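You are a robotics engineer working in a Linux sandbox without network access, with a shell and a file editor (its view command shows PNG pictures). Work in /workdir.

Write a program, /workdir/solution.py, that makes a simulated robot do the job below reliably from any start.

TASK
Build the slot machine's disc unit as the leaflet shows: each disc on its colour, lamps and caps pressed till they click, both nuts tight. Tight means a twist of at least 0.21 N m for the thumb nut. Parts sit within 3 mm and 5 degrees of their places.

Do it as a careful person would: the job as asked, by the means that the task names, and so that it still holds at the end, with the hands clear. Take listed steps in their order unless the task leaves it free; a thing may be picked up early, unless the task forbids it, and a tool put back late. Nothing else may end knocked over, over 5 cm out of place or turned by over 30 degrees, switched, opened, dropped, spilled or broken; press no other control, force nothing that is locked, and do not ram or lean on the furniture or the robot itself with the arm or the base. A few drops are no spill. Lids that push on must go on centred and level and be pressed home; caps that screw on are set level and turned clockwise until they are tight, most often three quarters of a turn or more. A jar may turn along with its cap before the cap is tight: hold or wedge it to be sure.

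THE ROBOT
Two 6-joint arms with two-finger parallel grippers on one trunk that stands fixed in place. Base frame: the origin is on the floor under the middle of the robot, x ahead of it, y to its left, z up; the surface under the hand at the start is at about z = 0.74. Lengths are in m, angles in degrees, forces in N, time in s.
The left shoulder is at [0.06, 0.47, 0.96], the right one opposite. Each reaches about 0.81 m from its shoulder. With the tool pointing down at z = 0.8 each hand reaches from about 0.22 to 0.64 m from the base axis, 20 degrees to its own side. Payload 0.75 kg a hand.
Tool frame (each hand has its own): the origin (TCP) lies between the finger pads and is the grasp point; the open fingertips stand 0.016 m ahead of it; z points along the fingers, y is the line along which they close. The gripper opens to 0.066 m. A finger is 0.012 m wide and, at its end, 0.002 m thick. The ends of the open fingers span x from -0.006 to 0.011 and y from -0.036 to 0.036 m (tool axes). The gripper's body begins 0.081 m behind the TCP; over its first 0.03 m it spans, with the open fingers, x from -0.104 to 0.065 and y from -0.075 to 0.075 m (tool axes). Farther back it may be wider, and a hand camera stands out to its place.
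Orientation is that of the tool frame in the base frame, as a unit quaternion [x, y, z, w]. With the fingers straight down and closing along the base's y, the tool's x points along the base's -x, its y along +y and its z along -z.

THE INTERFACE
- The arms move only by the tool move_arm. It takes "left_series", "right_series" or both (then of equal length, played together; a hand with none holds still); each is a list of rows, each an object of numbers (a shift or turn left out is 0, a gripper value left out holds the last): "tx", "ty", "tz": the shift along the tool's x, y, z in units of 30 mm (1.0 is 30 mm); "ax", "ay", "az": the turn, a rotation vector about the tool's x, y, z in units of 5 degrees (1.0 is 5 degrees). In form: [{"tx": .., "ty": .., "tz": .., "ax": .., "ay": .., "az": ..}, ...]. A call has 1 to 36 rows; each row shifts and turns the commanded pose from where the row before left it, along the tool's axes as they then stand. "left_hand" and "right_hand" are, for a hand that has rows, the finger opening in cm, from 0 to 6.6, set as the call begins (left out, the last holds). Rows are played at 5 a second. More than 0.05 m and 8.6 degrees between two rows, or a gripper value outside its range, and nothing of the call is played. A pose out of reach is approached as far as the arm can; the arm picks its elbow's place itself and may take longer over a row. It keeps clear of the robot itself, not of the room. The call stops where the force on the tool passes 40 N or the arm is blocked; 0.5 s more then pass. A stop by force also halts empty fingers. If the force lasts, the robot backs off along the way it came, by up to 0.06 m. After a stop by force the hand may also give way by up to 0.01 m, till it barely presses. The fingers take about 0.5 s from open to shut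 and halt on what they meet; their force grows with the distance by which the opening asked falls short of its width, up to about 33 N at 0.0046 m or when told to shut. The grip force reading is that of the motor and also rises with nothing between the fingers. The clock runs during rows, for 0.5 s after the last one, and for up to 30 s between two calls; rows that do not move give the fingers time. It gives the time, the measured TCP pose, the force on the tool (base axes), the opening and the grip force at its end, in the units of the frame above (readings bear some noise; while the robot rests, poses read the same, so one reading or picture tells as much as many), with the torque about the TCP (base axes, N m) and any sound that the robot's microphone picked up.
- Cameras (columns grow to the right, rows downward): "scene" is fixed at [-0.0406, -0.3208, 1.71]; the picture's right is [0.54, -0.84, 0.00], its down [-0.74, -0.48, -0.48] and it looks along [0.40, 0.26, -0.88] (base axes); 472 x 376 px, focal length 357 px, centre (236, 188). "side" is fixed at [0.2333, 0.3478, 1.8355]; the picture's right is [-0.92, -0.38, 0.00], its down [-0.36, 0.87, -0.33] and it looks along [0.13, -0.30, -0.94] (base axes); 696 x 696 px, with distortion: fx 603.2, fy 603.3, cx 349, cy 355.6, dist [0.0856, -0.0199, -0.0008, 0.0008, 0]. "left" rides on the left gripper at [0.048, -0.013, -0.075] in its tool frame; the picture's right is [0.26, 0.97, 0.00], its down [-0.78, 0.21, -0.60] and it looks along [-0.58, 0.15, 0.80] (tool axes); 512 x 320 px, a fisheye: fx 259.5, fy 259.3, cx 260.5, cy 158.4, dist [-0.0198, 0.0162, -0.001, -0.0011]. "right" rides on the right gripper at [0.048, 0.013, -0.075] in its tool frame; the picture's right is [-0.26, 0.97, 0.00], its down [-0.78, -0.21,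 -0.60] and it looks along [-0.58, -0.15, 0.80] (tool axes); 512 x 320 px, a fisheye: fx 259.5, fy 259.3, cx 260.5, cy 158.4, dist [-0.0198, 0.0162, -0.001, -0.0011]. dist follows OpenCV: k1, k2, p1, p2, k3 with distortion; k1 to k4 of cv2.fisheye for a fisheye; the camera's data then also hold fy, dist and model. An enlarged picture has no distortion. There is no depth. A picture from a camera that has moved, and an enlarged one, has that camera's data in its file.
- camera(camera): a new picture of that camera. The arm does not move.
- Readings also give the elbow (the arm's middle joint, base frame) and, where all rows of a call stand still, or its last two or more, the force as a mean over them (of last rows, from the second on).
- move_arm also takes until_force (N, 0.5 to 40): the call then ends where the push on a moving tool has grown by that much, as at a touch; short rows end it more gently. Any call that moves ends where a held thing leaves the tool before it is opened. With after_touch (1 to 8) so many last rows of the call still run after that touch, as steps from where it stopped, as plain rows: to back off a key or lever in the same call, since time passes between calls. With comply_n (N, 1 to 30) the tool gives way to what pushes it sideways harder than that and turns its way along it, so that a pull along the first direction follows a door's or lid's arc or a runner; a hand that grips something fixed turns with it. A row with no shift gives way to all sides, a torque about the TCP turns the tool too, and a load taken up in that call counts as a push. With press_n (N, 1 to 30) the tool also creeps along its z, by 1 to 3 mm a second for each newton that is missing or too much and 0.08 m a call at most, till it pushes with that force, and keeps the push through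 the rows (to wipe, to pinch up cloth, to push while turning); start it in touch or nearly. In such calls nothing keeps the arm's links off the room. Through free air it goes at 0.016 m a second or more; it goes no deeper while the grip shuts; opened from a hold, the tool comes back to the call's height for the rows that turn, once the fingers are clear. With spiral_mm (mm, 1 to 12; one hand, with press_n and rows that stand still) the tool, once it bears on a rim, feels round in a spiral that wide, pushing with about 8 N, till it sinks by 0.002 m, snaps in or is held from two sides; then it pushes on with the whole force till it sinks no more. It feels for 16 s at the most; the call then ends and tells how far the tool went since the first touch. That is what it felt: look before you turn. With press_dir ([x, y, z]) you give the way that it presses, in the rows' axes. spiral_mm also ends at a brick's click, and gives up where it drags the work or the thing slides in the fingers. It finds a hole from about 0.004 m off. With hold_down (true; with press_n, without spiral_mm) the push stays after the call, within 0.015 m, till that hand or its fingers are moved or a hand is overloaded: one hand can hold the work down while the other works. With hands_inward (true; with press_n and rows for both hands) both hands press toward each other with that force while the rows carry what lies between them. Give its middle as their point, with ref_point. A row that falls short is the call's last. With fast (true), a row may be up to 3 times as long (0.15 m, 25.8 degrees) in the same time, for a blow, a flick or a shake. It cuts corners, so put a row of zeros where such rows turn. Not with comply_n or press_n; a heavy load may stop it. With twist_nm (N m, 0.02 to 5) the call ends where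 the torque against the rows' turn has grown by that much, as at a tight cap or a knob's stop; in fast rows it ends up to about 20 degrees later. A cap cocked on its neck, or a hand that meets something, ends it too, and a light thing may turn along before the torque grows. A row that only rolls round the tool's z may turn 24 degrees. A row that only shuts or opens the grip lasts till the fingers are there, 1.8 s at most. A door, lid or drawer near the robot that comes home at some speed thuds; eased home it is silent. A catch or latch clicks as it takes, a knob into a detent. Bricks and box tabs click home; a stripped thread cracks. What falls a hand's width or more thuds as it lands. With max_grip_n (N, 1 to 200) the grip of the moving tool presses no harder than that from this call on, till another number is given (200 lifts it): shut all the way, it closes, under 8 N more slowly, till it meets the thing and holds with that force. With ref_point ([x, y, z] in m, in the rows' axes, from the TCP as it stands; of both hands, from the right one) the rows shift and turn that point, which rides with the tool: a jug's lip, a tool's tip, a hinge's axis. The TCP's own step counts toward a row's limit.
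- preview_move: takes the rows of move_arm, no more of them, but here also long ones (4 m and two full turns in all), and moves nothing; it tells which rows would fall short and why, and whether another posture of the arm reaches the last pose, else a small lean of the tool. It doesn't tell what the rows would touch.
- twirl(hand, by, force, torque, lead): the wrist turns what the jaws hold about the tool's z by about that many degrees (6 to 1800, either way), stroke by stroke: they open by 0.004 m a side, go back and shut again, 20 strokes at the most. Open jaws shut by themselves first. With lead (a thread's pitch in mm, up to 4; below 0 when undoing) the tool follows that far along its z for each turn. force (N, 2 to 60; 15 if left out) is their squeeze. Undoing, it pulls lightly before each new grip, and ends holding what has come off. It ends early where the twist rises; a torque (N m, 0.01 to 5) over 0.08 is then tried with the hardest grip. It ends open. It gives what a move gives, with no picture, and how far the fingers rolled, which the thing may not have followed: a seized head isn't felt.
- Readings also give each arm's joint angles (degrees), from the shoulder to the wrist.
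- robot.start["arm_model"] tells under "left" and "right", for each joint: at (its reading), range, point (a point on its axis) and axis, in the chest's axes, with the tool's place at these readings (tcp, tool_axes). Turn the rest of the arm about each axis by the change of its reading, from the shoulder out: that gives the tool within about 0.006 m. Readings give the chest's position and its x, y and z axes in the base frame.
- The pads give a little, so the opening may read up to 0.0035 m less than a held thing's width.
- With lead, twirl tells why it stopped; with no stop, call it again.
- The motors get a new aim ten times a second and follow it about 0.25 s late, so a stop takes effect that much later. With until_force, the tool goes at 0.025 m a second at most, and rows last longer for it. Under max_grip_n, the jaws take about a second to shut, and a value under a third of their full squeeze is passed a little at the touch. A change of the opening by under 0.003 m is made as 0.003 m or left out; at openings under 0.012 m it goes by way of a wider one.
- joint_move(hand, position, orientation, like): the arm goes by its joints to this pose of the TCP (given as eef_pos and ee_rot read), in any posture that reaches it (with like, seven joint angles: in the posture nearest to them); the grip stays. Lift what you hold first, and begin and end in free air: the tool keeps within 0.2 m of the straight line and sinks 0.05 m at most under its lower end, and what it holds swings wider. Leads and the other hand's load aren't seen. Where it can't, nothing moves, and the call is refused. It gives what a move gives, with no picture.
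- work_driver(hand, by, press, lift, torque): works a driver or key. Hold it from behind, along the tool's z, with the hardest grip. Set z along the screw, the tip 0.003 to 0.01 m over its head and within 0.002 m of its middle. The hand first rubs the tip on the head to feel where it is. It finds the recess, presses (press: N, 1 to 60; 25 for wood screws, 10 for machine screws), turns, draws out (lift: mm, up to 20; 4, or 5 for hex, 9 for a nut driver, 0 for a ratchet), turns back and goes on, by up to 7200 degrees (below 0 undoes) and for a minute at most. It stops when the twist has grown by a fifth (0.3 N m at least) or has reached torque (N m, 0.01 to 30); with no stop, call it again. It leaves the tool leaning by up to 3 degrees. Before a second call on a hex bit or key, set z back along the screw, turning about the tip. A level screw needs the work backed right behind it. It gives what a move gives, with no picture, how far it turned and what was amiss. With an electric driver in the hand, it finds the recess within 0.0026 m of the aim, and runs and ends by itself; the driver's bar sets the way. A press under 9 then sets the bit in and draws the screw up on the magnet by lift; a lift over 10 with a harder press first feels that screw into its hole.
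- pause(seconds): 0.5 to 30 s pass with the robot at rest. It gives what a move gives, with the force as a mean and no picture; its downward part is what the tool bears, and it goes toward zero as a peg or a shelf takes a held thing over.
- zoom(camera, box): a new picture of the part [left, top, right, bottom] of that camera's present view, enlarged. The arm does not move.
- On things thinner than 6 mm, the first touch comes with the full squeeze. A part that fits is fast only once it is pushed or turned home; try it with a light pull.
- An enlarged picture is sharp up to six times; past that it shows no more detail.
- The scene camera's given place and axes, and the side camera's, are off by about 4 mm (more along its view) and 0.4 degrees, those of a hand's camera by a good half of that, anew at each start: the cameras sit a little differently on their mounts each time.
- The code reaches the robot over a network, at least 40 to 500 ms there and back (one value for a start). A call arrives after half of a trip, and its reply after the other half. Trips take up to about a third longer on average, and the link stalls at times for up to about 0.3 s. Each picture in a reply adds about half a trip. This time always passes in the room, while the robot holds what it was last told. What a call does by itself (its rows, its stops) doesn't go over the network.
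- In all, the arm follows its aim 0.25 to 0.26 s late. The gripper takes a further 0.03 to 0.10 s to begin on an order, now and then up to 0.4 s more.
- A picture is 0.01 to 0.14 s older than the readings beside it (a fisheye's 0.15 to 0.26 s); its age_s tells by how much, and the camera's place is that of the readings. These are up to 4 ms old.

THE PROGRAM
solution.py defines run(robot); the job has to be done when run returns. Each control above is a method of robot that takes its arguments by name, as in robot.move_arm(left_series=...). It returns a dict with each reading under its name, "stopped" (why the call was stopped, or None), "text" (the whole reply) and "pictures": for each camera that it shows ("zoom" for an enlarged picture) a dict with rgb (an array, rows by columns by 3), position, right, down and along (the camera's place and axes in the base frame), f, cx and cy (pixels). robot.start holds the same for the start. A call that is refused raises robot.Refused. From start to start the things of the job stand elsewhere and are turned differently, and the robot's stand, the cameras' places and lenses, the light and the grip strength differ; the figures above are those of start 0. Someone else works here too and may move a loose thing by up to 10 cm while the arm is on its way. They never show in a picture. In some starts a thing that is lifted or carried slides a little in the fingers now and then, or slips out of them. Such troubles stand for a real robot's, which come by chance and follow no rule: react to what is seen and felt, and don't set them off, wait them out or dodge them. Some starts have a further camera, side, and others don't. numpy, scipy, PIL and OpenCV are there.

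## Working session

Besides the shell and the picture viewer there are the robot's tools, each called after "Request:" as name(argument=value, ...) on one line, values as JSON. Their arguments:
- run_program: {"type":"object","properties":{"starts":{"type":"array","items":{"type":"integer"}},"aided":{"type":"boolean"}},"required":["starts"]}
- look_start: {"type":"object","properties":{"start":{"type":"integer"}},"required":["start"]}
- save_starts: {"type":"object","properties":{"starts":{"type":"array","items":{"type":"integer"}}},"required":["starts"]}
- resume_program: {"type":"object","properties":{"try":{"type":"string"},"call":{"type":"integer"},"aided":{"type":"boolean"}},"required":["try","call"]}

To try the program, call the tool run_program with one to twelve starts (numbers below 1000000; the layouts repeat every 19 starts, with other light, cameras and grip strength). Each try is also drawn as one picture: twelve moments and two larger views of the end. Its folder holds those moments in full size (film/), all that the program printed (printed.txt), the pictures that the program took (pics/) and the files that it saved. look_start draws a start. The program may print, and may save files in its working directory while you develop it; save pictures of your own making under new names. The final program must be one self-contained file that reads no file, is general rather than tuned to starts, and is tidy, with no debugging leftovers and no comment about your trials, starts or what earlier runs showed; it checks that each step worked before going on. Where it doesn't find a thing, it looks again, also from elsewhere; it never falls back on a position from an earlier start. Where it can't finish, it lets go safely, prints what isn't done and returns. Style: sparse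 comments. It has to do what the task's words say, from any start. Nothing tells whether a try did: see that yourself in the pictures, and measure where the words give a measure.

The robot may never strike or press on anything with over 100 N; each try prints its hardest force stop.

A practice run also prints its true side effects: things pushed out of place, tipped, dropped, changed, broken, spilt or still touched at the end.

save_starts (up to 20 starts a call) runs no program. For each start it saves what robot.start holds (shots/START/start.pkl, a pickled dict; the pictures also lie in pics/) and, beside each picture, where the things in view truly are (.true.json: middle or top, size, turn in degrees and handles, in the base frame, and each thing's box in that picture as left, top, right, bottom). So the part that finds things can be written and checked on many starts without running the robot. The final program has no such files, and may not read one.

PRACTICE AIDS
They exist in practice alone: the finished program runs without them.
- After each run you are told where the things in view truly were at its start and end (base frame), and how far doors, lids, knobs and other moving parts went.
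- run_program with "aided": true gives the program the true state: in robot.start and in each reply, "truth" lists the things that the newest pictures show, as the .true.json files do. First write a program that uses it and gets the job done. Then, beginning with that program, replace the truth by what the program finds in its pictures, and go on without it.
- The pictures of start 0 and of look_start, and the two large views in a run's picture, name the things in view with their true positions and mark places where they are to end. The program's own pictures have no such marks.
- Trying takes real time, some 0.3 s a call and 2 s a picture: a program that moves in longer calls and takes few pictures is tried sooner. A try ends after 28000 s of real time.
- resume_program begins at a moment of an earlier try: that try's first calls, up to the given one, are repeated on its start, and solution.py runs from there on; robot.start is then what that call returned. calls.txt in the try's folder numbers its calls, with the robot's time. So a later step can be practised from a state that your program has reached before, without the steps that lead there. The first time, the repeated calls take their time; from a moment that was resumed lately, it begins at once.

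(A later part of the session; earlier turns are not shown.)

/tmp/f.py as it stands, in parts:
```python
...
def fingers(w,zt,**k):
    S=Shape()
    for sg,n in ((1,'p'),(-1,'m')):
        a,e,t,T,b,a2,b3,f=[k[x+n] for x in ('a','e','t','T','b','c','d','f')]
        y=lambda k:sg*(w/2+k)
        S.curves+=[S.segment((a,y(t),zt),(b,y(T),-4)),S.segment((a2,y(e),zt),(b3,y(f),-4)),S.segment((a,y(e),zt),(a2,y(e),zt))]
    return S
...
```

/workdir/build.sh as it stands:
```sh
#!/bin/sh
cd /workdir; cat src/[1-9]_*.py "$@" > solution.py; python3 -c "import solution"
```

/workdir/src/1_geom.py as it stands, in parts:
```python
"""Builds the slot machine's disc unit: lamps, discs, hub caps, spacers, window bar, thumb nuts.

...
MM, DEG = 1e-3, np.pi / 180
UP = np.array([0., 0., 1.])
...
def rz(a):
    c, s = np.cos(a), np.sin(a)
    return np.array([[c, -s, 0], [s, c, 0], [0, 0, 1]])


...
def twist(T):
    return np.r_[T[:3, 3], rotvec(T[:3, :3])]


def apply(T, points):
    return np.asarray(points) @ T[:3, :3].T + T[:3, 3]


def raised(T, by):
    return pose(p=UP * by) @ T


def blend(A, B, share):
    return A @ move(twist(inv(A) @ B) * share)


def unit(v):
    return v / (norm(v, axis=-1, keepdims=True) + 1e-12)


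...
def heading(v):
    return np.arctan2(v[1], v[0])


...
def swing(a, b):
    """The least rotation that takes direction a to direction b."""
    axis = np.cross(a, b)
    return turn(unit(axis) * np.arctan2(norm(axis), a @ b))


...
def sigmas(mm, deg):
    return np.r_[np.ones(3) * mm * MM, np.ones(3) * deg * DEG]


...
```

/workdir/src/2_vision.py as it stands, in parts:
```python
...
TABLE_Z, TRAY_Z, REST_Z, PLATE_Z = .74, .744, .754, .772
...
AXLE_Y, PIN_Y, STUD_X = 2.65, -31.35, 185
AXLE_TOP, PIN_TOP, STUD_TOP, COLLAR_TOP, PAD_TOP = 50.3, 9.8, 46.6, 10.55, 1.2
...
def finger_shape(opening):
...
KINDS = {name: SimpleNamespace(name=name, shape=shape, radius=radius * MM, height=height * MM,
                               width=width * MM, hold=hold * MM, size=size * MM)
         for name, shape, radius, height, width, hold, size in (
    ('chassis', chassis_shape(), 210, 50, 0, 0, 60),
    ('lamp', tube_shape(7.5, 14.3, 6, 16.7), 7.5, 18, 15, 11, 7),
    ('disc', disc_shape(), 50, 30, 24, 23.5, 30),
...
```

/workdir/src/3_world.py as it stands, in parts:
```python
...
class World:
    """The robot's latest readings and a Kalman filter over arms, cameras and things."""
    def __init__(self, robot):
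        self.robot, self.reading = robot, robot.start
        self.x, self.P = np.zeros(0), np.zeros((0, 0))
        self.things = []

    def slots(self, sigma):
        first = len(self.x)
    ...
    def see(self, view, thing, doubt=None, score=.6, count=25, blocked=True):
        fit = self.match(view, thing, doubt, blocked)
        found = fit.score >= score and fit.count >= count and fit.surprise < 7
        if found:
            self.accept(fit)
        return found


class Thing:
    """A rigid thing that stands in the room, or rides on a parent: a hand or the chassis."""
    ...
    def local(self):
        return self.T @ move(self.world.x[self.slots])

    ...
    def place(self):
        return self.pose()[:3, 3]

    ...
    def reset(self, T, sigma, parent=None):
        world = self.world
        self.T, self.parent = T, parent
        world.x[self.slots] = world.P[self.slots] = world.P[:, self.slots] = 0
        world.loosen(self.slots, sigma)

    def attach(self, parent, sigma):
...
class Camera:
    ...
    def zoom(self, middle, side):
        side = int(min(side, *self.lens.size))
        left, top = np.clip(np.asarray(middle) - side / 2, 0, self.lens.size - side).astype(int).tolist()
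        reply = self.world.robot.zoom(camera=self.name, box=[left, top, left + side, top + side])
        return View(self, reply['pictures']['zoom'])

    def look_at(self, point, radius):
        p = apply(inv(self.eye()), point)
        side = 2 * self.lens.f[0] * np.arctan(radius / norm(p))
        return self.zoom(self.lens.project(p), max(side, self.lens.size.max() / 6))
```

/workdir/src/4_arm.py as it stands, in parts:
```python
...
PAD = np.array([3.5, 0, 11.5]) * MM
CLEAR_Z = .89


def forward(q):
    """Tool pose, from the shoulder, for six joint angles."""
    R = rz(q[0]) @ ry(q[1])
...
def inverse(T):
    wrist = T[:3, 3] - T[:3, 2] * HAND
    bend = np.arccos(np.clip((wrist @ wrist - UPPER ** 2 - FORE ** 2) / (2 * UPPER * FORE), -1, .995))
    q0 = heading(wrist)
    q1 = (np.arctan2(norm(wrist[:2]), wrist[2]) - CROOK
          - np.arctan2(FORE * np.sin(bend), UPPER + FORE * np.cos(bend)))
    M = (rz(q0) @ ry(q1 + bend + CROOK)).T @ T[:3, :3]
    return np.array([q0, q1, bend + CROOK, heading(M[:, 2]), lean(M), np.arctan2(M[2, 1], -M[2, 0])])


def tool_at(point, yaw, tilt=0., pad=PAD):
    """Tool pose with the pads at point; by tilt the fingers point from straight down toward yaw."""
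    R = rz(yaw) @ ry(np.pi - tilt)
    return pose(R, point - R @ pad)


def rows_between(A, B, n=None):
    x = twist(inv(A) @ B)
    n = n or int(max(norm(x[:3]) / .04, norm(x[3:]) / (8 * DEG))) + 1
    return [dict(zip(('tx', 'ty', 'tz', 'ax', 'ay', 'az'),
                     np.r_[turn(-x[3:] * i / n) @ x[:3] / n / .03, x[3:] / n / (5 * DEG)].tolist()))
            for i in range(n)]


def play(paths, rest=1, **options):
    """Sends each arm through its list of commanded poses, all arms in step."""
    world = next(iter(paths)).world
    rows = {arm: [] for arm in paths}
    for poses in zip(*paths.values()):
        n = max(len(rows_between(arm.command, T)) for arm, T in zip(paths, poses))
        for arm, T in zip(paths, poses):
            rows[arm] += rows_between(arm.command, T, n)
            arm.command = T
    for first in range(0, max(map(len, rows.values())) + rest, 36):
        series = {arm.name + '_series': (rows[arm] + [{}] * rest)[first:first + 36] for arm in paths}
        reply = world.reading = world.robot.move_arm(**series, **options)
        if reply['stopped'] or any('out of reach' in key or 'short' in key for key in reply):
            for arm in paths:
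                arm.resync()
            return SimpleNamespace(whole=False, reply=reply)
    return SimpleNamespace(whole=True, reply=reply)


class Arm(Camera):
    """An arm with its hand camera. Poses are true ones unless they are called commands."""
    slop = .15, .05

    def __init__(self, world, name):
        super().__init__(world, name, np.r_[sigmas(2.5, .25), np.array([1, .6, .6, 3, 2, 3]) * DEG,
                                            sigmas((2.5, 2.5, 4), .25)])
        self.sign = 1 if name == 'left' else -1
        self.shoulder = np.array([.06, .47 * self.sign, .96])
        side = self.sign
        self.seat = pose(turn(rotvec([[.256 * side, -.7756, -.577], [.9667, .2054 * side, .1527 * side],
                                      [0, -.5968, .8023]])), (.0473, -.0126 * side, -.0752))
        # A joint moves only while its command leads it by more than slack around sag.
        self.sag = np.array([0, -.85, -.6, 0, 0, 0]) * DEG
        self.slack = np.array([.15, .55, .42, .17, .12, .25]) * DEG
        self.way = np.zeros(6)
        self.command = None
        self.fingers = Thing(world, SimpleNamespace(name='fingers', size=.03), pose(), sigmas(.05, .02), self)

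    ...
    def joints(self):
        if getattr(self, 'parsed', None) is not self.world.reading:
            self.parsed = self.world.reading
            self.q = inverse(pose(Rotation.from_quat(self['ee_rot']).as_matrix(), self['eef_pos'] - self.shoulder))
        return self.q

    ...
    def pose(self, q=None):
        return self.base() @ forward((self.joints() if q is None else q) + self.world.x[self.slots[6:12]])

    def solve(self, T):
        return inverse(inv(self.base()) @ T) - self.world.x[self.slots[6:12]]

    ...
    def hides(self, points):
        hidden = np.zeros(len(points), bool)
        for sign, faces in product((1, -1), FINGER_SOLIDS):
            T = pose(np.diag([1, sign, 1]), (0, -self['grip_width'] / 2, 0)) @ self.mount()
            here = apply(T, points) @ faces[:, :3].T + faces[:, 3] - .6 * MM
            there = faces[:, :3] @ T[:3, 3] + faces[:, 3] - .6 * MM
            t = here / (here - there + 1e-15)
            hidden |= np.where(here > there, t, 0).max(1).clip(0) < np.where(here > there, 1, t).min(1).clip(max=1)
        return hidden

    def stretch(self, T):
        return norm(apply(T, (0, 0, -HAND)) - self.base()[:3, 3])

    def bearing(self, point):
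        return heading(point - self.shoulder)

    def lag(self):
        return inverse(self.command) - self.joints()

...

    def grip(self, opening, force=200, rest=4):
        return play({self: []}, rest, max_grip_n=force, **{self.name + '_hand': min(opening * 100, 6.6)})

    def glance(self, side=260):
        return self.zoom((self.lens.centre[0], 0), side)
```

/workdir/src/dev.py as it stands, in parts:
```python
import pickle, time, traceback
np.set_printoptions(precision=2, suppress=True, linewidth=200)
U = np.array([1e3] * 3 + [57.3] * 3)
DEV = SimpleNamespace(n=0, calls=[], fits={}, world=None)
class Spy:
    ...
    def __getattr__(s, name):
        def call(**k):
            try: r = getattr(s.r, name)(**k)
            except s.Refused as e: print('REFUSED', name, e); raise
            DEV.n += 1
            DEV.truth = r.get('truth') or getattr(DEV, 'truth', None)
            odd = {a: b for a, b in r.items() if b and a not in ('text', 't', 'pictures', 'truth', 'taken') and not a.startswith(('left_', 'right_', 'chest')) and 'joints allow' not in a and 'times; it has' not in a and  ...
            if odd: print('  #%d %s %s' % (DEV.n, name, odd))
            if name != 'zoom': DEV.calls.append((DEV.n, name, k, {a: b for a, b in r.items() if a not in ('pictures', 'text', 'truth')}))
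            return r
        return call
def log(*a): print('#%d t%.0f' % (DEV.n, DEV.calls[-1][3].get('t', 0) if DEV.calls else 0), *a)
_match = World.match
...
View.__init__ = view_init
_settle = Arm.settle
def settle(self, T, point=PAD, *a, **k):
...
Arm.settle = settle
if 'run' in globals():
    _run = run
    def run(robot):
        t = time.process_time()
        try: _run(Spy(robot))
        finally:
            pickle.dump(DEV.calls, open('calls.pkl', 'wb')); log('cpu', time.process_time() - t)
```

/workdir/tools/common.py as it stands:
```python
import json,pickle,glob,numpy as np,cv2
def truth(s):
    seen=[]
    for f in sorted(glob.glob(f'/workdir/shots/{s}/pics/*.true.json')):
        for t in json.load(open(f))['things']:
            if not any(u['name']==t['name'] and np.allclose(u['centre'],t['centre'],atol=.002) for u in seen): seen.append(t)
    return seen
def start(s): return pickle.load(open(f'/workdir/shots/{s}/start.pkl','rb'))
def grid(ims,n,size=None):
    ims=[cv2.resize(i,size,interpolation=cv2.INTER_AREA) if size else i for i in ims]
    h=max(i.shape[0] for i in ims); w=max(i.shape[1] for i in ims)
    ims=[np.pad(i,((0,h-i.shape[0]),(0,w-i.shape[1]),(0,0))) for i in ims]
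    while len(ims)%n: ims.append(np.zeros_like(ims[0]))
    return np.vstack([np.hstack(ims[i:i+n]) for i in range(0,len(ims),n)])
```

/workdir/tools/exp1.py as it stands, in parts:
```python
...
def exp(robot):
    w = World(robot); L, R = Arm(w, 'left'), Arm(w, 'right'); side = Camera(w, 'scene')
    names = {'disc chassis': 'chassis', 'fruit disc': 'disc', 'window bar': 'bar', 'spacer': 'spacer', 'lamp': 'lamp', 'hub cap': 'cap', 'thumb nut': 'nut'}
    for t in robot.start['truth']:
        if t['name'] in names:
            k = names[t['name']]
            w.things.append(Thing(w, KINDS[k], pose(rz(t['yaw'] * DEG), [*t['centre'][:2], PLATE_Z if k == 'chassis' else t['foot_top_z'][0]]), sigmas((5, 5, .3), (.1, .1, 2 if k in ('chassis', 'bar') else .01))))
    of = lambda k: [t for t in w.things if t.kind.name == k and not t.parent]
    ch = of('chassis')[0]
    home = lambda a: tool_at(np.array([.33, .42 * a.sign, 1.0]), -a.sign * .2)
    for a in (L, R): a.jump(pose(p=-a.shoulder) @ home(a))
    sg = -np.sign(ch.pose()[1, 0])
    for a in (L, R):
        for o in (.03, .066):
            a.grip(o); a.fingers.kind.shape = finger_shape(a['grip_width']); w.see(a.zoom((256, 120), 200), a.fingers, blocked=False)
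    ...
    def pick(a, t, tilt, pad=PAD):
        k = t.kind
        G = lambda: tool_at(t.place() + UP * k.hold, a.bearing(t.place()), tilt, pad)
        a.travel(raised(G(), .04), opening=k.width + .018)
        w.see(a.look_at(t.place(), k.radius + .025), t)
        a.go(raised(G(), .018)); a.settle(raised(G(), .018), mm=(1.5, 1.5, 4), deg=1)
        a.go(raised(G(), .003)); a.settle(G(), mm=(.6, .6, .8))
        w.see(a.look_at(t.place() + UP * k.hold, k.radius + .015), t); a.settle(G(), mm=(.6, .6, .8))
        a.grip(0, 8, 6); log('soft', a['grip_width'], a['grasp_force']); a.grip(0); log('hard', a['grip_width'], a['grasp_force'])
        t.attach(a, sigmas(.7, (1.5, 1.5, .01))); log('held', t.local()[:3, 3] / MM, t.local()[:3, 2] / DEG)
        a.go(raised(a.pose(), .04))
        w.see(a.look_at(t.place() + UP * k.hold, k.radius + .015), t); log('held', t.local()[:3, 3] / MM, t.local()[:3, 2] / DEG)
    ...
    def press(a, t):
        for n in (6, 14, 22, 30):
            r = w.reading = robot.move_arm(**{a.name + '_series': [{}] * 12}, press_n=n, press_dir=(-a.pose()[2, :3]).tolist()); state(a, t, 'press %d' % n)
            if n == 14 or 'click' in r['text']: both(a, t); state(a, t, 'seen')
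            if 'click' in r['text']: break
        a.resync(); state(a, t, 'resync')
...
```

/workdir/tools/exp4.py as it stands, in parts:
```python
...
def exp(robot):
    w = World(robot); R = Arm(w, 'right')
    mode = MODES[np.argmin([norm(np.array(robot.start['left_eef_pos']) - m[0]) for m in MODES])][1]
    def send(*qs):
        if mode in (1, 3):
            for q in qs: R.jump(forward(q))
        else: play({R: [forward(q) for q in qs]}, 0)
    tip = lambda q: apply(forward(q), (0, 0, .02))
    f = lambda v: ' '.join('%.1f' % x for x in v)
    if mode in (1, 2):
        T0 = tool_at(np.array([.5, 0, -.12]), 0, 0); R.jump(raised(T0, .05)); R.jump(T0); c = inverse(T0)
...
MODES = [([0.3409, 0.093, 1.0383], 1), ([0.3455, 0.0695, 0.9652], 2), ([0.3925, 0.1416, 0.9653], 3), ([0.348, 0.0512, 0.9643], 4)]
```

```bash
cd /workdir
python3 - <<'E'
s=open('src/4_arm.py').read()
s=s.replace('''CLEAR_Z = .89
''','''CLEAR_Z = .89
MIRROR = np.array([-1, 1, 1, -1, 1, -1])
WAY = np.array([1, 1, 1, 1, -1, 1])
RUN_UP = np.array([1.1, 2.2, 1.8, .8, .3, 1]) * DEG * WAY
''')
s=s.replace("-1, .995))","-1, .999))")
a=s.index('def play('); b=s.index('class Arm(')
s=s[:a]+'''def play(aims, rest=1, **options):
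    """Sends each arm through its list of joint commands, all arms in step."""
    world = next(iter(aims)).world
    rows = {arm: [] for arm in aims}
    for step in zip(*aims.values()):
        n = max(len(rows_between(forward(arm.aim), forward(q))) for arm, q in zip(aims, step))
        for arm, q in zip(aims, step):
            rows[arm] += rows_between(forward(arm.aim), forward(q), n)
            arm.aim = q
    for first in range(0, max(map(len, rows.values())) + rest, 36):
        series = {arm.name + '_series': (rows[arm] + [{}] * rest)[first:first + 36] for arm in aims}
        reply = world.do('move_arm', **series, **options)
        if reply['stopped'] or 'out of reach' in reply['text']:
            for arm in aims:
                arm.relax()
            return False
    return True


def glide(aims, n):
    """A short move that ends softly."""
    if len(aims) == 1:
        return all(arm.jump(q) for arm, q in aims.items())
    shares = (1 - np.cos(np.linspace(0, np.pi, n + 1)[1:])) / 2
    return play({arm: [arm.aim + (q - arm.aim) * s for s in shares] for arm, q in aims.items()}, 0)


def approach(goals, rise, tolerance, tries=5):
    """Comes down on goals {arm: (pose, point of the tool)} till each point is near enough.

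    The joints stick, and jump when nudged. So each try takes a run-up, always from the same side.
    """
    for i in range(tries):
        over = {arm: arm.lead(arm.solve(raised(T, rise)), WAY) for arm, (T, _) in goals.items()}
        glide({arm: q - RUN_UP for arm, q in over.items()}, 3)
        glide(over, 4)
        glide({arm: arm.lead(arm.solve(T), WAY) for arm, (T, _) in goals.items()}, 5)
        for arm, (T, _) in goals.items():
            arm.trail += np.clip(arm.solve(T) - arm.joints(), -.6 * DEG, .6 * DEG) / (1.4 + .6 * i)
        if all(arm.miss(*goal) < tolerance * (1 + .15 * i) for arm, goal in goals.items()):
            return True
    return False


def sink(depths):
    return glide({arm: arm.aim + arm.solve(raised(arm.pose(), -depth)) - arm.joints()
                  for arm, depth in depths.items()}, 4)


'''+s[b:]
a=s.index("        # A joint moves only"); b=s.index("        self.fingers =")
s=s[:a]+"        self.aim, self.trail = None, np.zeros(6)\n"+s[b:]
a=s.index("    def lag(self)"); b=s.index("    def grip(")
s=s[:a]+'''    def miss(self, T, point):
        return norm((apply(T, point) - apply(self.pose(), point)) * (1, 1, .4))

    def lead(self, q, way):
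        """The command under which the joints, turning that way, get to q."""
        reach = norm(forward(q)[:2, 3])
        sag = np.array([0, -2.4 * reach, -.45, 0, 0, 0])
        friction = np.array([.27, .3 + .95 * reach, .45, .1, .1, .18])
        return q + (sag + friction * way) * DEG + self.trail

    def jump(self, q):
        self.aim, T = q, forward(q)
        like = np.insert(q * (MIRROR if self.sign > 0 else 1) / DEG, 2, 0)
        return not self.world.do('joint_move', hand=self.name, position=(T[:3, 3] + self.shoulder).tolist(),
                                 orientation=Rotation.from_matrix(T[:3, :3]).as_quat().tolist(),
                                 like=like.tolist())['stopped']

    def relax(self):
        self.jump(self.lead(self.joints(), 0))

    def path(self, poses):
        qs = np.array([self.joints()] + [self.solve(T) for T in poses])
        ways = np.clip(np.diff(qs, axis=0) / (.3 * DEG), -1, 1)
        return [self.lead(qs[0], ways[0])] + [self.lead(q, way) for q, way in zip(qs[1:], ways)]

    def go(self, *poses, opening=None):
        options = {} if opening is None else {self.name + '_hand': min(opening * 100, 6.6)}
        return play({self: self.path(poses)}, **options)

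    def aloft(self, T):
        T = raised(T, max(0, CLEAR_Z - T[2, 3]))
        inward = unit((self.shoulder - T[:3, 3]) * (1, 1, 0))
        return pose(p=inward * max(0, self.stretch(T) - .59)) @ T

    def travel(self, T, opening=None):
        """Up, over everything on the table, and down to T."""
        A, B = self.aloft(self.pose()), self.aloft(T)
        if norm((A - B)[:2, 3]) < .015 and norm(twist(inv(A) @ B)[3:]) < .2:
            return self.go(T, opening=opening)
        qa, qb = self.solve(A), self.solve(B)
        n = int(max(norm((A - B)[:3, 3]) / .035, np.abs(qa - qb).max() / (7 * DEG))) + 1
        return self.go(*[self.aloft(self.pose(q)) for q in np.linspace(qa, qb, n + 1)], T, opening=opening)

'''+s[b:]
open('src/4_arm.py','w').write(s)
s=open('src/3_world.py').read()
s=s.replace('''        self.things = []

''','''        self.things, self.clicks = [], 0

    def do(self, control, **arguments):
        self.reading = getattr(self.robot, control)(**arguments)
        self.clicks += 'click' in self.reading['text']
        return self.reading

''',1)
open('src/3_world.py','w').write(s)
s=open('src/dev.py').read()
a=s.index('_settle ='); b=s.index("if 'run' in globals()")
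s=s[:a]+'''_approach = approach
def approach(goals, *a, **k):
    n = DEV.n; ok = _approach(goals, *a, **k)
    log('   approach', (DEV.n - n) // 3, ok, *[(apply(arm.pose(), p) - apply(T, p)) * 1e3 for arm, (T, p) in goals.items()])
    return ok
'''+s[b:]
s=s.replace("precision=2","precision=1").replace("'.2f n%d s%.1f'","'.2f n%d s%.1f'")
open('src/dev.py','w').write(s)
E
cat > tools/exp5.py <<'E'
def run(robot):
    try: exp(Spy(robot))
    finally: pickle.dump(DEV.calls, open('calls.pkl', 'wb'))
def exp(robot):
    mode = MODES[np.argmin([norm(np.array(robot.start['left_eef_pos']) - m[0]) for m in MODES])][1]
    w = World(robot); L, R = Arm(w, 'left'), Arm(w, 'right')
    names = {'disc chassis': 'chassis', 'fruit disc': 'disc', 'window bar': 'bar', 'spacer': 'spacer', 'lamp': 'lamp', 'hub cap': 'cap', 'thumb nut': 'nut'}
    home = lambda a: tool_at(np.array([.33, .42 * a.sign, 1.0]), -a.sign * .2)
    for a in (L, R): a.jump(a.solve(home(a)))
    tr = robot.camera(camera='scene')['truth'] + robot.camera(camera='side')['truth']
    for t in tr:
        if t['name'] in names and not any(norm(u.place()[:2] - t['centre'][:2]) < .01 for u in w.things):
            k = names[t['name']]
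            w.things.append(Thing(w, KINDS[k], pose(rz(t['yaw'] * DEG), [*t['centre'][:2], PLATE_Z if k == 'chassis' else t['foot_top_z'][0]]), sigmas((5, 5, .3), (.1, .1, 2 if k in ('chassis', 'bar') else .01))))
    of = lambda k: [t for t in w.things if t.kind.name == k and not t.parent]
    ch = of('chassis')[0]; bar = of('bar')[0]
    sg = -np.sign(ch.pose()[1, 0])
    for a in (L, R):
        for o in (.03, .066):
            a.grip(o); a.fingers.kind.shape = finger_shape(a['grip_width']); w.see(a.zoom((256, 120), 200), a.fingers, blocked=False)
        for x, z, dy, tilt in ((.13, .92, 0, .15), (.11, .87, .7, .3)):
            p = apply(ch.pose(), (-a.sign * sg * x, 0, 0)) - (.02, 0, 0); p[2] = z
            a.travel(tool_at(p, a.bearing(p), tilt) @ pose(rz(dy * a.sign))); w.see(a.glance(), ch)
        a.travel(home(a))
    def refind(a, t):
        c = [u for u in DEV.truth if names.get(u['name']) == t.kind.name and not any(o is not t and norm(o.place()[:2] - u['centre'][:2]) < .01 for o in w.things)]
        u = min(c, key=lambda u: norm(t.place()[:2] - u['centre'][:2])); log('MOVED', t, t.place() * 1e3, u)
        t.reset(pose(rz(u['yaw'] * DEG), [*u['centre'][:2], u['foot_top_z'][0]]), sigmas((5, 5, .3), (.1, .1, 1)))
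    def pick(a, t, tilt, pad=PAD):
        k = t.kind
        G = lambda: tool_at(t.place() + UP * k.hold, a.bearing(t.place()), tilt, pad)
        for i in range(2):
            a.travel(raised(G(), .04), opening=k.width + .018)
            if w.see(a.look_at(t.place(), k.radius + .025), t): break
            a.travel(home(a)); robot.camera(camera='side'); refind(a, t)
        approach({a: (G(), pad)}, k.height - k.hold + .008, .0012)
        w.see(a.look_at(t.place() + UP * k.hold, k.radius + .02), t)
        a.grip(0, 8, 6); a.grip(0); log('hard', a['grip_width'], a['grasp_force'])
        t.attach(a, sigmas(.7, (1.5, 1.5, .01))); log('held', t.local()[:3, 3] / MM, t.local()[:3, 2] / DEG)
    def rel(t): return (inv(ch.pose()) @ t.pose())
    def state(a, t, tag, p=(0, 0, 0)):
        log(tag, apply(rel(t), p) / MM, rel(t)[:2, 2] / DEG, 'F', a['force'], 'M', a['moment'] * 100, 'lag', (a.aim - a.joints()) / DEG, 'w %.1f' % (a['grip_width'] * 1e3))
    def both(a, t):
        v = a.glance(220 if t.kind.name != 'disc' else 320); w.see(v, t, sigmas(.7, (1.5, 1.5, 0))); w.see(v, ch, sigmas((.5, .5, 0), (0, 0, .1)), score=.5)
    def put(a, t, x, y, top, seat, tilt):
        def G(z):
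            p = apply(ch.pose(), np.array([x, y, z]) * MM); H = t.local()
            Rt = tool_at(p, a.bearing(p) * .6, tilt)[:3, :3]; Rt = swing(Rt @ H[:3, 2], ch.pose()[:3, 2]) @ Rt
            return pose(Rt, p - Rt @ H[:3, 3])
        foot = lambda: t.local()[:3, 3]
        a.travel(G(top + 20)); both(a, t)
        for i in range(4):
            approach({a: (G(top + 2), foot())}, .01, .0005); both(a, t); state(a, t, 'above')
            if a.miss(G(top + 2), foot()) > .0008 + .0002 * i: continue
            sink({a: .006}); state(a, t, 'in')
            if rel(t)[2, 3] / MM < top - 2: break
        n = int((rel(t)[2, 3] / MM - seat + 3) / 13) + 1; d = (rel(t)[2, 3] - (seat - 3) * MM) / n
        for i in range(n): sink({a: d}); state(a, t, 'down')
        both(a, t); state(a, t, 'seen')
    def press(a, t):
        c = w.clicks
        for n in (8, 15, 22, 29):
            w.do('move_arm', **{a.name + '_series': [{}] * 10}, press_n=n, press_dir=(-a.pose()[2, :3]).tolist()); state(a, t, 'press %d' % n)
            if w.clicks > c: break
        a.relax(); both(a, t); state(a, t, 'relaxed')
    def leave(a, t):
        t.attach(ch, sigmas(1, (1.5, 1.5, .01))); a.grip(t.kind.width + .012); a.go(raised(a.pose(), .04)); both(a, t); state(a, t, 'left')
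    near = lambda k, a: min(of(k), key=lambda t: abs(norm(t.place() - a.shoulder) - .45))
    if mode == 'A':
        t = near('lamp', R); pick(R, t, 0); put(R, t, 110 * sg, PIN_Y, PIN_TOP, 1.2, 0); press(R, t); leave(R, t)
        t = near('lamp', R); pick(R, t, .25); put(R, t, 0, PIN_Y, PIN_TOP, 1.2, .25); press(R, t); leave(R, t); R.travel(home(R))
        t = near('disc', L); pick(L, t, .35); put(L, t, 0, AXLE_Y, AXLE_TOP, 10.5, .35); leave(L, t); L.travel(home(L))
        t = near('cap', R); pick(R, t, .25); put(R, t, 0, AXLE_Y, AXLE_TOP, 41, .25); press(R, t); leave(R, t); R.travel(home(R))
        return
    t = near('spacer', R); pick(R, t, 0); put(R, t, 185 * sg, PIN_Y, STUD_TOP, 0, 0); leave(R, t)
    t = near('spacer', R); pick(R, t, 0)
    x = min((-.15, -.075, -.035, .035, .075, .15), key=lambda x: abs(apply(bar.pose(), (x, 0, 0))[1]))
    def S(z):
        p = apply(bar.pose(), (x, 0, .006 + z)); H = t.local(); Rt = tool_at(p, R.bearing(p))[:3, :3]; Rt = swing(Rt @ H[:3, 2], UP) @ Rt
        return pose(Rt, p - Rt @ H[:3, 3])
    R.travel(S(.05)); v = R.glance(320); w.see(v, t, sigmas(.7, (1.5, 1.5, 0))); w.see(v, bar)
    approach({R: (S(.002), t.local()[:3, 3])}, .01, .002); sink({R: .004}); log('on bar', (inv(bar.pose()) @ t.pose())[:3, 3] / MM, R['force'])
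    t.attach(None, sigmas(1, (.1, .1, .01))); R.grip(.036); R.travel(home(R))
    pick(L, t, 0); put(L, t, -185 * sg, PIN_Y, STUD_TOP, 0, 0); leave(L, t)
    ends = {a: a.sign * np.sign(bar.pose()[1, 0]) for a in (L, R)}
    GB = lambda a: tool_at(apply(bar.pose(), (ends[a] * .17, 0, .003)), heading(-ends[a] * bar.pose()[:3, 0]))
    for a in (L, R): a.travel(raised(GB(a), .04), opening=.056); w.see(a.glance(), bar, sigmas((3, 3, 0), (0, 0, 1)))
    for a in (L, R): approach({a: (GB(a), PAD)}, .012, .001); w.see(a.glance(), bar)
    for f, n in ((8, 6), (200, 4)): play({L: [], R: []}, n, left_hand=0, right_hand=0, max_grip_n=f); log('bar grip', L['grip_width'], R['grip_width'], L['grasp_force'], R['grasp_force'])
    B0 = bar.pose(); w.things.remove(bar)
    held = {a: Thing(w, bar.kind, inv(a.pose()) @ B0, sigmas(.7, 1), a) for a in (L, R)}
    hole = {a: np.array([ends[a] * .185, 0, 0]) for a in (L, R)}
    flip = rz(0 if B0[:3, 0] @ ch.pose()[:3, 0] > 0 else np.pi)
    B = lambda z: ch.pose() @ pose(flip, np.array([0, PIN_Y, z]) * MM)
    def carry(*Bs): play({a: a.path([X @ inv(held[a].local()) for X in Bs]) for a in held})
    def look(tag):
        for a in held:
            v = a.glance(); w.things.append(held[a]); w.see(v, held[a], sigmas(.7, 1)); w.see(v, ch, sigmas((.5, .5, 0), (0, 0, .1)), score=.5); w.things.pop()
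        st(tag)
    def st(tag):
        for a in held: state(a, held[a], tag, hole[a])
    up = raised(B0, .1)
    carry(raised(B0, .03), up, *[blend(up, B(82), s) for s in np.linspace(0, 1, 9)[1:]], B(66)); look('over')
    for a in held: a.jump(a.aim)
    goals = lambda z: {a: (B(z) @ inv(held[a].local()), apply(held[a].local(), hole[a])) for a in held}
    for i in range(4):
        approach(goals(STUD_TOP + 2.5), .01, .0009); look('above')
        sink({L: .007, R: .007}); st('in')
        if max(apply(rel(held[a]), hole[a])[2] for a in held) < (STUD_TOP - 2) * MM: break
    for i in range(2): sink({L: .0085, R: .0085}); st('down')
    look('seated'); play({L: [], R: []}, 4, left_hand=4.8, right_hand=4.8)
    bar.reset(inv(ch.pose()) @ B(28), sigmas(1, .3), ch); w.things.append(bar)
    for a in held: a.go(raised(a.pose(), .05)); both(a, bar); state(a, bar, 'left')
    L.travel(home(L))
    a = R; t = near('nut', R); pick(R, t, 0, PAD * (0, 1, 1)); put(R, t, 185 * sg, PIN_Y, STUD_TOP, 42, 0)
    for i in range(10):
        by = 150 * DEG - a.joints()[5]; n = int(by / (15 * DEG)) + 1
        r = w.do('move_arm', right_series=[{'az': by / n / (5 * DEG), 'tz': by / n / 6.28 * 1.25 / 30}] * n + [{}] * 2, twist_nm=.2, max_grip_n=15)
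        state(a, t, 'stroke %.0f' % (a.joints()[5] / DEG))
        if r['stopped']:
            for f in (15, 200):
                a.grip(0, f)
                for k in range(6):
                    w.do('move_arm', right_series=[{'az': .6}, {}, {}]); state(a, t, 'tight %.1f' % (a.joints()[5] / DEG))
            break
        t.attach(ch, sigmas(.5, (.5, .5, .01))); w.do('move_arm', right_series=[{}] * 3, right_hand=3.8); a.relax()
        both(a, t); state(a, t, 'open')
        G = tool_at(t.place() + UP * t.kind.hold, a.bearing(t.place()) + 150 * DEG, 0, PAD * (0, 1, 1))
        approach({a: (G, PAD)}, .012, .0007); a.grip(0, 8, 6); a.grip(0, 15); t.attach(a, sigmas(.5, (.5, .5, .01)))
    a.relax(); leave(R, t); R.travel(home(R))
E
cat > tools/modes.py <<'E'
import sys; sys.path.insert(0,'/workdir/tools')
from common import *
print('MODES =',[(list(start(int(a.split(':')[0]))['left_eef_pos']),a.split(':')[1]) for a in sys.argv[1:]])
E
python3 tools/modes.py 17:A 4:A 2:B 7:B >> tools/exp5.py; ./build.sh src/dev.py tools/exp5.py; python3 -c "
import sys; sys.path.insert(0,'tools')
from common import *
for s in range(19): print(s,[(t['centre'][:2],t['yaw']) for t in truth(s) if t['name']=='disc chassis'],end=' ')"
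```

```text
0 [([0.503, -0.001], 83.0)] 1 [([0.459, 0.101], -85.0)] 2 [([0.461, 0.061], -97.0)] 3 [([0.478, 0.107], -110.0)] 4 [([0.495, -0.019], -96.0)] 5 [([0.414, 0.052], -100.0)] 6 [([0.472, -0.058], -83.0)] 7 [([0.493, 0.049], -98.0)] 8 [([0.531, 0.072], 73.0)] 9 [([0.474, 0.023], -98.0)] 10 [([0.413, -0.095], -96.0)] 11 [([0.498, 0.004], -95.0)] 12 [([0.418, -0.034], -94.0)] 13 [([0.493, -0.036], -91.0)] 14 [([0.361, 0.062], -84.0)] 15 [([0.402, -0.066], -98.0)] 16 [([0.465, 0.082], -90.0)] 17 [([0.424, 0.022], -100.0)] 18 [([0.522, 0.049], -108.0)] 
```

```bash
cd /workdir && sed -i '$d' tools/exp5.py && python3 tools/modes.py 17:A 4:A 12:B 9:B >> tools/exp5.py; ./build.sh src/dev.py tools/exp5.py
python3 - <<'E'
s=open('/workdir/src/dev.py').read()
# detailed log goes to a file, not to the reply
s=s.replace("def log(*a): print('#%d t%.0f' % (DEV.n, DEV.calls[-1][3].get('t', 0) if DEV.calls else 0), *a)","def log(*a): print('#%d t%.0f' % (DEV.n, DEV.calls[-1][3].get('t', 0) if DEV.calls else 0), *a, file=open('log.txt', 'a'))")
s=s.replace("if odd: print('  #%d %s %s' % (DEV.n, name, odd))","if odd: log('ODD', name, odd)")
open('/workdir/src/dev.py','w').write(s)
E
./build.sh src/dev.py tools/exp5.py
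```

```text
(no output)
```

Request:
run_program(starts=[17,4,12,9], aided=true)

```text
start 17: the program ran to its end; ended at 208 s after 152 calls; force stops 1, the hardest at 40 N; side effects: none; picture: runs/010_start17/film.png
truly, at the start (base frame, m): disc chassis middle [0.424, 0.022, 0.781], turned -100.0 degrees; fruit disc middle [0.37, 0.465, 0.755], turned 151.0 degrees; fruit disc middle [0.34, 0.318, 0.755], turned 108.0 degrees; fruit disc middle [0.529, 0.387, 0.755], turned 113.0 degrees; window bar middle [0.243, 0.04, 0.757], turned -90.0 degrees; spacer middle [0.349, -0.272, 0.758], turned -102.0 degrees; spacer middle [0.327, -0.374, 0.758], turned -102.0 degrees; lamp middle [0.447, -0.293, 0.753], turned -102.0 degrees; hub cap middle [0.398, -0.282, 0.752], turned -102.0 degrees; lamp middle [0.436, -0.344, 0.753], turned -102.0 degrees; hub cap middle [0.387, -0.333, 0.752], turned -102.0 degrees; lamp middle [0.425, -0.395, 0.753], turned -102.0 degrees; hub cap middle [0.376, -0.384, 0.752], turned -102.0 degrees; thumb nut middle [0.3, -0.262, 0.751], turned -102.0 degrees; thumb nut middle [0.278, -0.363, 0.751], turned -102.0 degrees; wooden rest middle [0.243, 0.04, 0.747], turned -90.0 degrees
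truly, at the end (base frame, m): disc chassis middle [0.424, 0.022, 0.781], turned -100.0 degrees; fruit disc middle [0.37, 0.465, 0.755], turned 151.0 degrees; fruit disc middle [0.427, 0.021, 0.798], turned 105.0 degrees; fruit disc middle [0.529, 0.387, 0.755], turned 113.0 degrees; window bar middle [0.243, 0.04, 0.757], turned -90.0 degrees; spacer middle [0.349, -0.272, 0.758], turned -102.0 degrees; spacer middle [0.327, -0.374, 0.758], turned -102.0 degrees; lamp middle [0.447, -0.293, 0.753], turned -102.0 degrees; hub cap middle [0.427, 0.021, 0.822], turned -83.0 degrees; lamp middle [0.375, -0.082, 0.783], turned -88.0 degrees; hub cap middle [0.387, -0.333, 0.752], turned -102.0 degrees; lamp middle [0.393, 0.027, 0.783], turned -79.0 degrees; hub cap middle [0.376, -0.384, 0.752], turned -102.0 degrees; thumb nut middle [0.3, -0.262, 0.751], turned -102.0 degrees; thumb nut middle [0.278, -0.363, 0.751], turned -102.0 degrees; parts tray middle [0.363, -0.328, 0.746], turned -102.0 degrees

start 4: the program ran to its end; ended at 193 s after 154 calls; force stops 1, the hardest at 40 N; side effects: none; picture: runs/010_start4/film.png
truly, at the start (base frame, m): disc chassis middle [0.495, -0.019, 0.781], turned -96.0 degrees; fruit disc middle [0.425, 0.4, 0.755], turned -100.0 degrees; fruit disc middle [0.373, 0.257, 0.755], turned -66.0 degrees; fruit disc middle [0.616, 0.385, 0.755], turned -153.0 degrees; window bar middle [0.3, -0.04, 0.757], turned -101.0 degrees; spacer middle [0.406, -0.341, 0.758], turned -107.0 degrees; spacer middle [0.375, -0.441, 0.758], turned -107.0 degrees; lamp middle [0.501, -0.371, 0.753], turned -107.0 degrees; hub cap middle [0.453, -0.356, 0.752], turned -107.0 degrees; lamp middle [0.486, -0.421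, 0.753], turned -107.0 degrees; hub cap middle [0.438, -0.406, 0.752], turned -107.0 degrees; lamp middle [0.47, -0.471, 0.753], turned -107.0 degrees; hub cap middle [0.422, -0.456, 0.752], turned -107.0 degrees; thumb nut middle [0.358, -0.326, 0.751], turned -107.0 degrees; thumb nut middle [0.327, -0.426, 0.751], turned -107.0 degrees; wooden rest middle [0.3, -0.04, 0.747], turned -101.0 degrees
truly, at the end (base frame, m): disc chassis middle [0.495, -0.019, 0.781], turned -96.0 degrees; fruit disc middle [0.425, 0.4, 0.755], turned -100.0 degrees; fruit disc middle [0.499, -0.019, 0.798], turned -60.0 degrees; fruit disc middle [0.616, 0.385, 0.755], turned -153.0 degrees; window bar middle [0.3, -0.04, 0.757], turned -101.0 degrees; spacer middle [0.406, -0.341, 0.758], turned -107.0 degrees; spacer middle [0.375, -0.441, 0.758], turned -107.0 degrees; lamp middle [0.501, -0.371, 0.753], turned -107.0 degrees; hub cap middle [0.453, -0.356, 0.752], turned -107.0 degrees; lamp middle [0.465, -0.015, 0.783], turned -84.0 degrees; hub cap middle [0.498, -0.019, 0.822], turned -87.0 degrees; lamp middle [0.453, -0.125, 0.783], turned -88.0 degrees; hub cap middle [0.422, -0.456, 0.752], turned -107.0 degrees; thumb nut middle [0.358, -0.326, 0.751], turned -107.0 degrees; thumb nut middle [0.327, -0.426, 0.751], turned -107.0 degrees; parts tray middle [0.414, -0.398, 0.746], turned -107.0 degrees

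start 12: the program crashed; ended at 141 s after 103 calls; force stops 0; side effects: none; picture: runs/010_start12/film.png
truly, at the start (base frame, m): disc chassis middle [0.418, -0.034, 0.781], turned -94.0 degrees; fruit disc middle [0.524, 0.477, 0.755], turned 134.0 degrees; fruit disc middle [0.456, 0.339, 0.755], turned -5.0 degrees; fruit disc middle [0.679, 0.269, 0.755], turned -81.0 degrees; window bar middle [0.261, 0.011, 0.757], turned -106.0 degrees; spacer middle [0.275, -0.321, 0.758], turned -103.0 degrees; spacer middle [0.252, -0.422, 0.758], turned -103.0 degrees; lamp middle [0.373, -0.343, 0.753], turned -103.0 degrees; hub cap middle [0.324, -0.332, 0.752], turned -103.0 degrees; lamp middle [0.361, -0.394, 0.753], turned -103.0 degrees; hub cap middle [0.312, -0.383, 0.752], turned -103.0 degrees; lamp middle [0.349, -0.445, 0.753], turned -103.0 degrees; hub cap middle [0.301, -0.433, 0.752], turned -103.0 degrees; thumb nut middle [0.227, -0.309, 0.751], turned -103.0 degrees; thumb nut middle [0.203, -0.411, 0.751], turned -103.0 degrees; wooden rest middle [0.261, 0.011, 0.747], turned -106.0 degrees
truly, at the end (base frame, m): disc chassis middle [0.418, -0.034, 0.781], turned -94.0 degrees; fruit disc middle [0.524, 0.477, 0.755], turned 134.0 degrees; fruit disc middle [0.456, 0.339, 0.755], turned -5.0 degrees; fruit disc middle [0.679, 0.269, 0.755], turned -81.0 degrees; window bar middle [0.261, 0.011, 0.757], turned -106.0 degrees; spacer middle [0.373, -0.216, 0.787], turned -114.0 degrees; spacer middle [0.402, 0.153, 0.787], turned -3.0 degrees; lamp middle [0.373, -0.343, 0.753], turned -103.0 degrees; hub cap middle [0.324, -0.332, 0.752], turned -103.0 degrees; lamp middle [0.361, -0.394, 0.753], turned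 -103.0 degrees; hub cap middle [0.312, -0.383, 0.752], turned -103.0 degrees; lamp middle [0.349, -0.445, 0.753], turned -103.0 degrees; hub cap middle [0.301, -0.433, 0.752], turned -103.0 degrees; thumb nut middle [0.227, -0.309, 0.751], turned -103.0 degrees; thumb nut middle [0.203, -0.411, 0.751], turned -103.0 degrees; wooden rest middle [0.261, 0.011, 0.747], turned -106.0 degrees
REFUSED joint_move it found no way there; nothing moved
Traceback (most recent call last):
  File "solution.py", line 785, in run
    try: exp(Spy(robot))
         ~~~^^^^^^^^^^^^
  File "solution.py", line 871, in exp
    for a in (L, R): approach({a: (GB(a), PAD)}, .012, .001); w.see(a.glance(), bar)
                     ~~~~~~~~^^^^^^^^^^^^^^^^^^^^^^^^^^^^^^^
  File "solution.py", line 774, in approach
    n = DEV.n; ok = _approach(goals, *a, **k)
                    ~~~~~~~~~^^^^^^^^^^^^^^^^
  File "solution.py", line 614, in approach
    glide({arm: q - RUN_UP for arm, q in over.items()}, 3)
    ~~~~~^^^^^^^^^^^^^^^^^^^^^^^^^^^^^^^^^^^^^^^^^^^^^^^^^
  File "solution.py", line 602, in glide
    return all(arm.jump(q) for arm, q in aims.items())
  File "solution.py", line 602, in <genexpr>
    return all(arm.jump(q) for arm, q in aims.items())
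               ~~~~~~~~^^^
  File "solution.py", line 701, in jump
    return not self.world.do('joint_move', hand=self.name, position=(T[:3, 3] + self.shoulder).tolist(),
               ~~~~~~~~~~~~~^^^^^^^^^^^^^^^^^^^^^^^^^^^^^^^^^^^^^^^^^^^^^^^^^^^^^^^^^^^^^^^^^^^^^^^^^^^^
  File "solution.py", line 376, in do
    self.reading = getattr(self.robot, control)(**arguments)
                   ~~~~~~~~~~~~~~~~~~~~~~~~~~~~^^^^^^^^^^^^^
  File "solution.py", line 748, in call
    try: r = getattr(s.r, name)(**k)
             ~~~~~~~~~~~~~~~~~~^^^^^
Refused: it found no way there; nothing moved

start 9: the program ran to its end; ended at 498 s after 272 calls; force stops 0; side effects: none; picture: runs/010_start9/film.png
truly, at the start (base frame, m): disc chassis middle [0.474, 0.023, 0.781], turned -98.0 degrees; fruit disc middle [0.3, 0.458, 0.755], turned 107.0 degrees; fruit disc middle [0.374, 0.312, 0.755], turned 93.0 degrees; fruit disc middle [0.615, 0.343, 0.755], turned -134.0 degrees; window bar middle [0.298, 0.037, 0.757], turned -96.0 degrees; spacer middle [0.441, -0.281, 0.758], turned -93.0 degrees; spacer middle [0.435, -0.384, 0.758], turned -93.0 degrees; lamp middle [0.541, -0.286, 0.753], turned -93.0 degrees; hub cap middle [0.491, -0.283, 0.752], turned -93.0 degrees; lamp middle [0.538, -0.338, 0.753], turned -93.0 degrees; hub cap middle [0.488, -0.335, 0.752], turned -93.0 degrees; lamp middle [0.535, -0.39, 0.753], turned -93.0 degrees; hub cap middle [0.485, -0.387, 0.752], turned -93.0 degrees; thumb nut middle [0.391, -0.278, 0.751], turned -93.0 degrees; thumb nut middle [0.385, -0.381, 0.751], turned -93.0 degrees; wooden rest middle [0.298, 0.037, 0.747], turned -96.0 degrees
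truly, at the end (base frame, m): disc chassis middle [0.471, 0.018, 0.781], turned -98.0 degrees; fruit disc middle [0.3, 0.458, 0.755], turned 107.0 degrees; fruit disc middle [0.374, 0.312, 0.755], turned 93.0 degrees; fruit disc middle [0.615, 0.343, 0.755], turned -134.0 degrees; window bar middle [0.44, 0.023, 0.804], turned -99.0 degrees; spacer middle [0.467, 0.206, 0.787], turned -1.0 degrees; spacer middle [0.413, -0.16, 0.787], turned -85.0 degrees; lamp middle [0.541, -0.286, 0.753], turned -93.0 degrees; hub cap middle [0.491, -0.283, 0.752], turned -93.0 degrees; lamp middle [0.538, -0.338, 0.753], turned -93.0 degrees; hub cap middle [0.488, -0.335, 0.752], turned -93.0 degrees; lamp middle [0.535, -0.39, 0.753], turned -93.0 degrees; hub cap middle [0.485, -0.387, 0.752], turned -93.0 degrees; thumb nut middle [0.413, -0.16, 0.814], turned -140.0 degrees; thumb nut middle [0.385, -0.381, 0.751], turned -93.0 degrees; parts tray middle [0.463, -0.334, 0.746], turned -93.0 degrees
```

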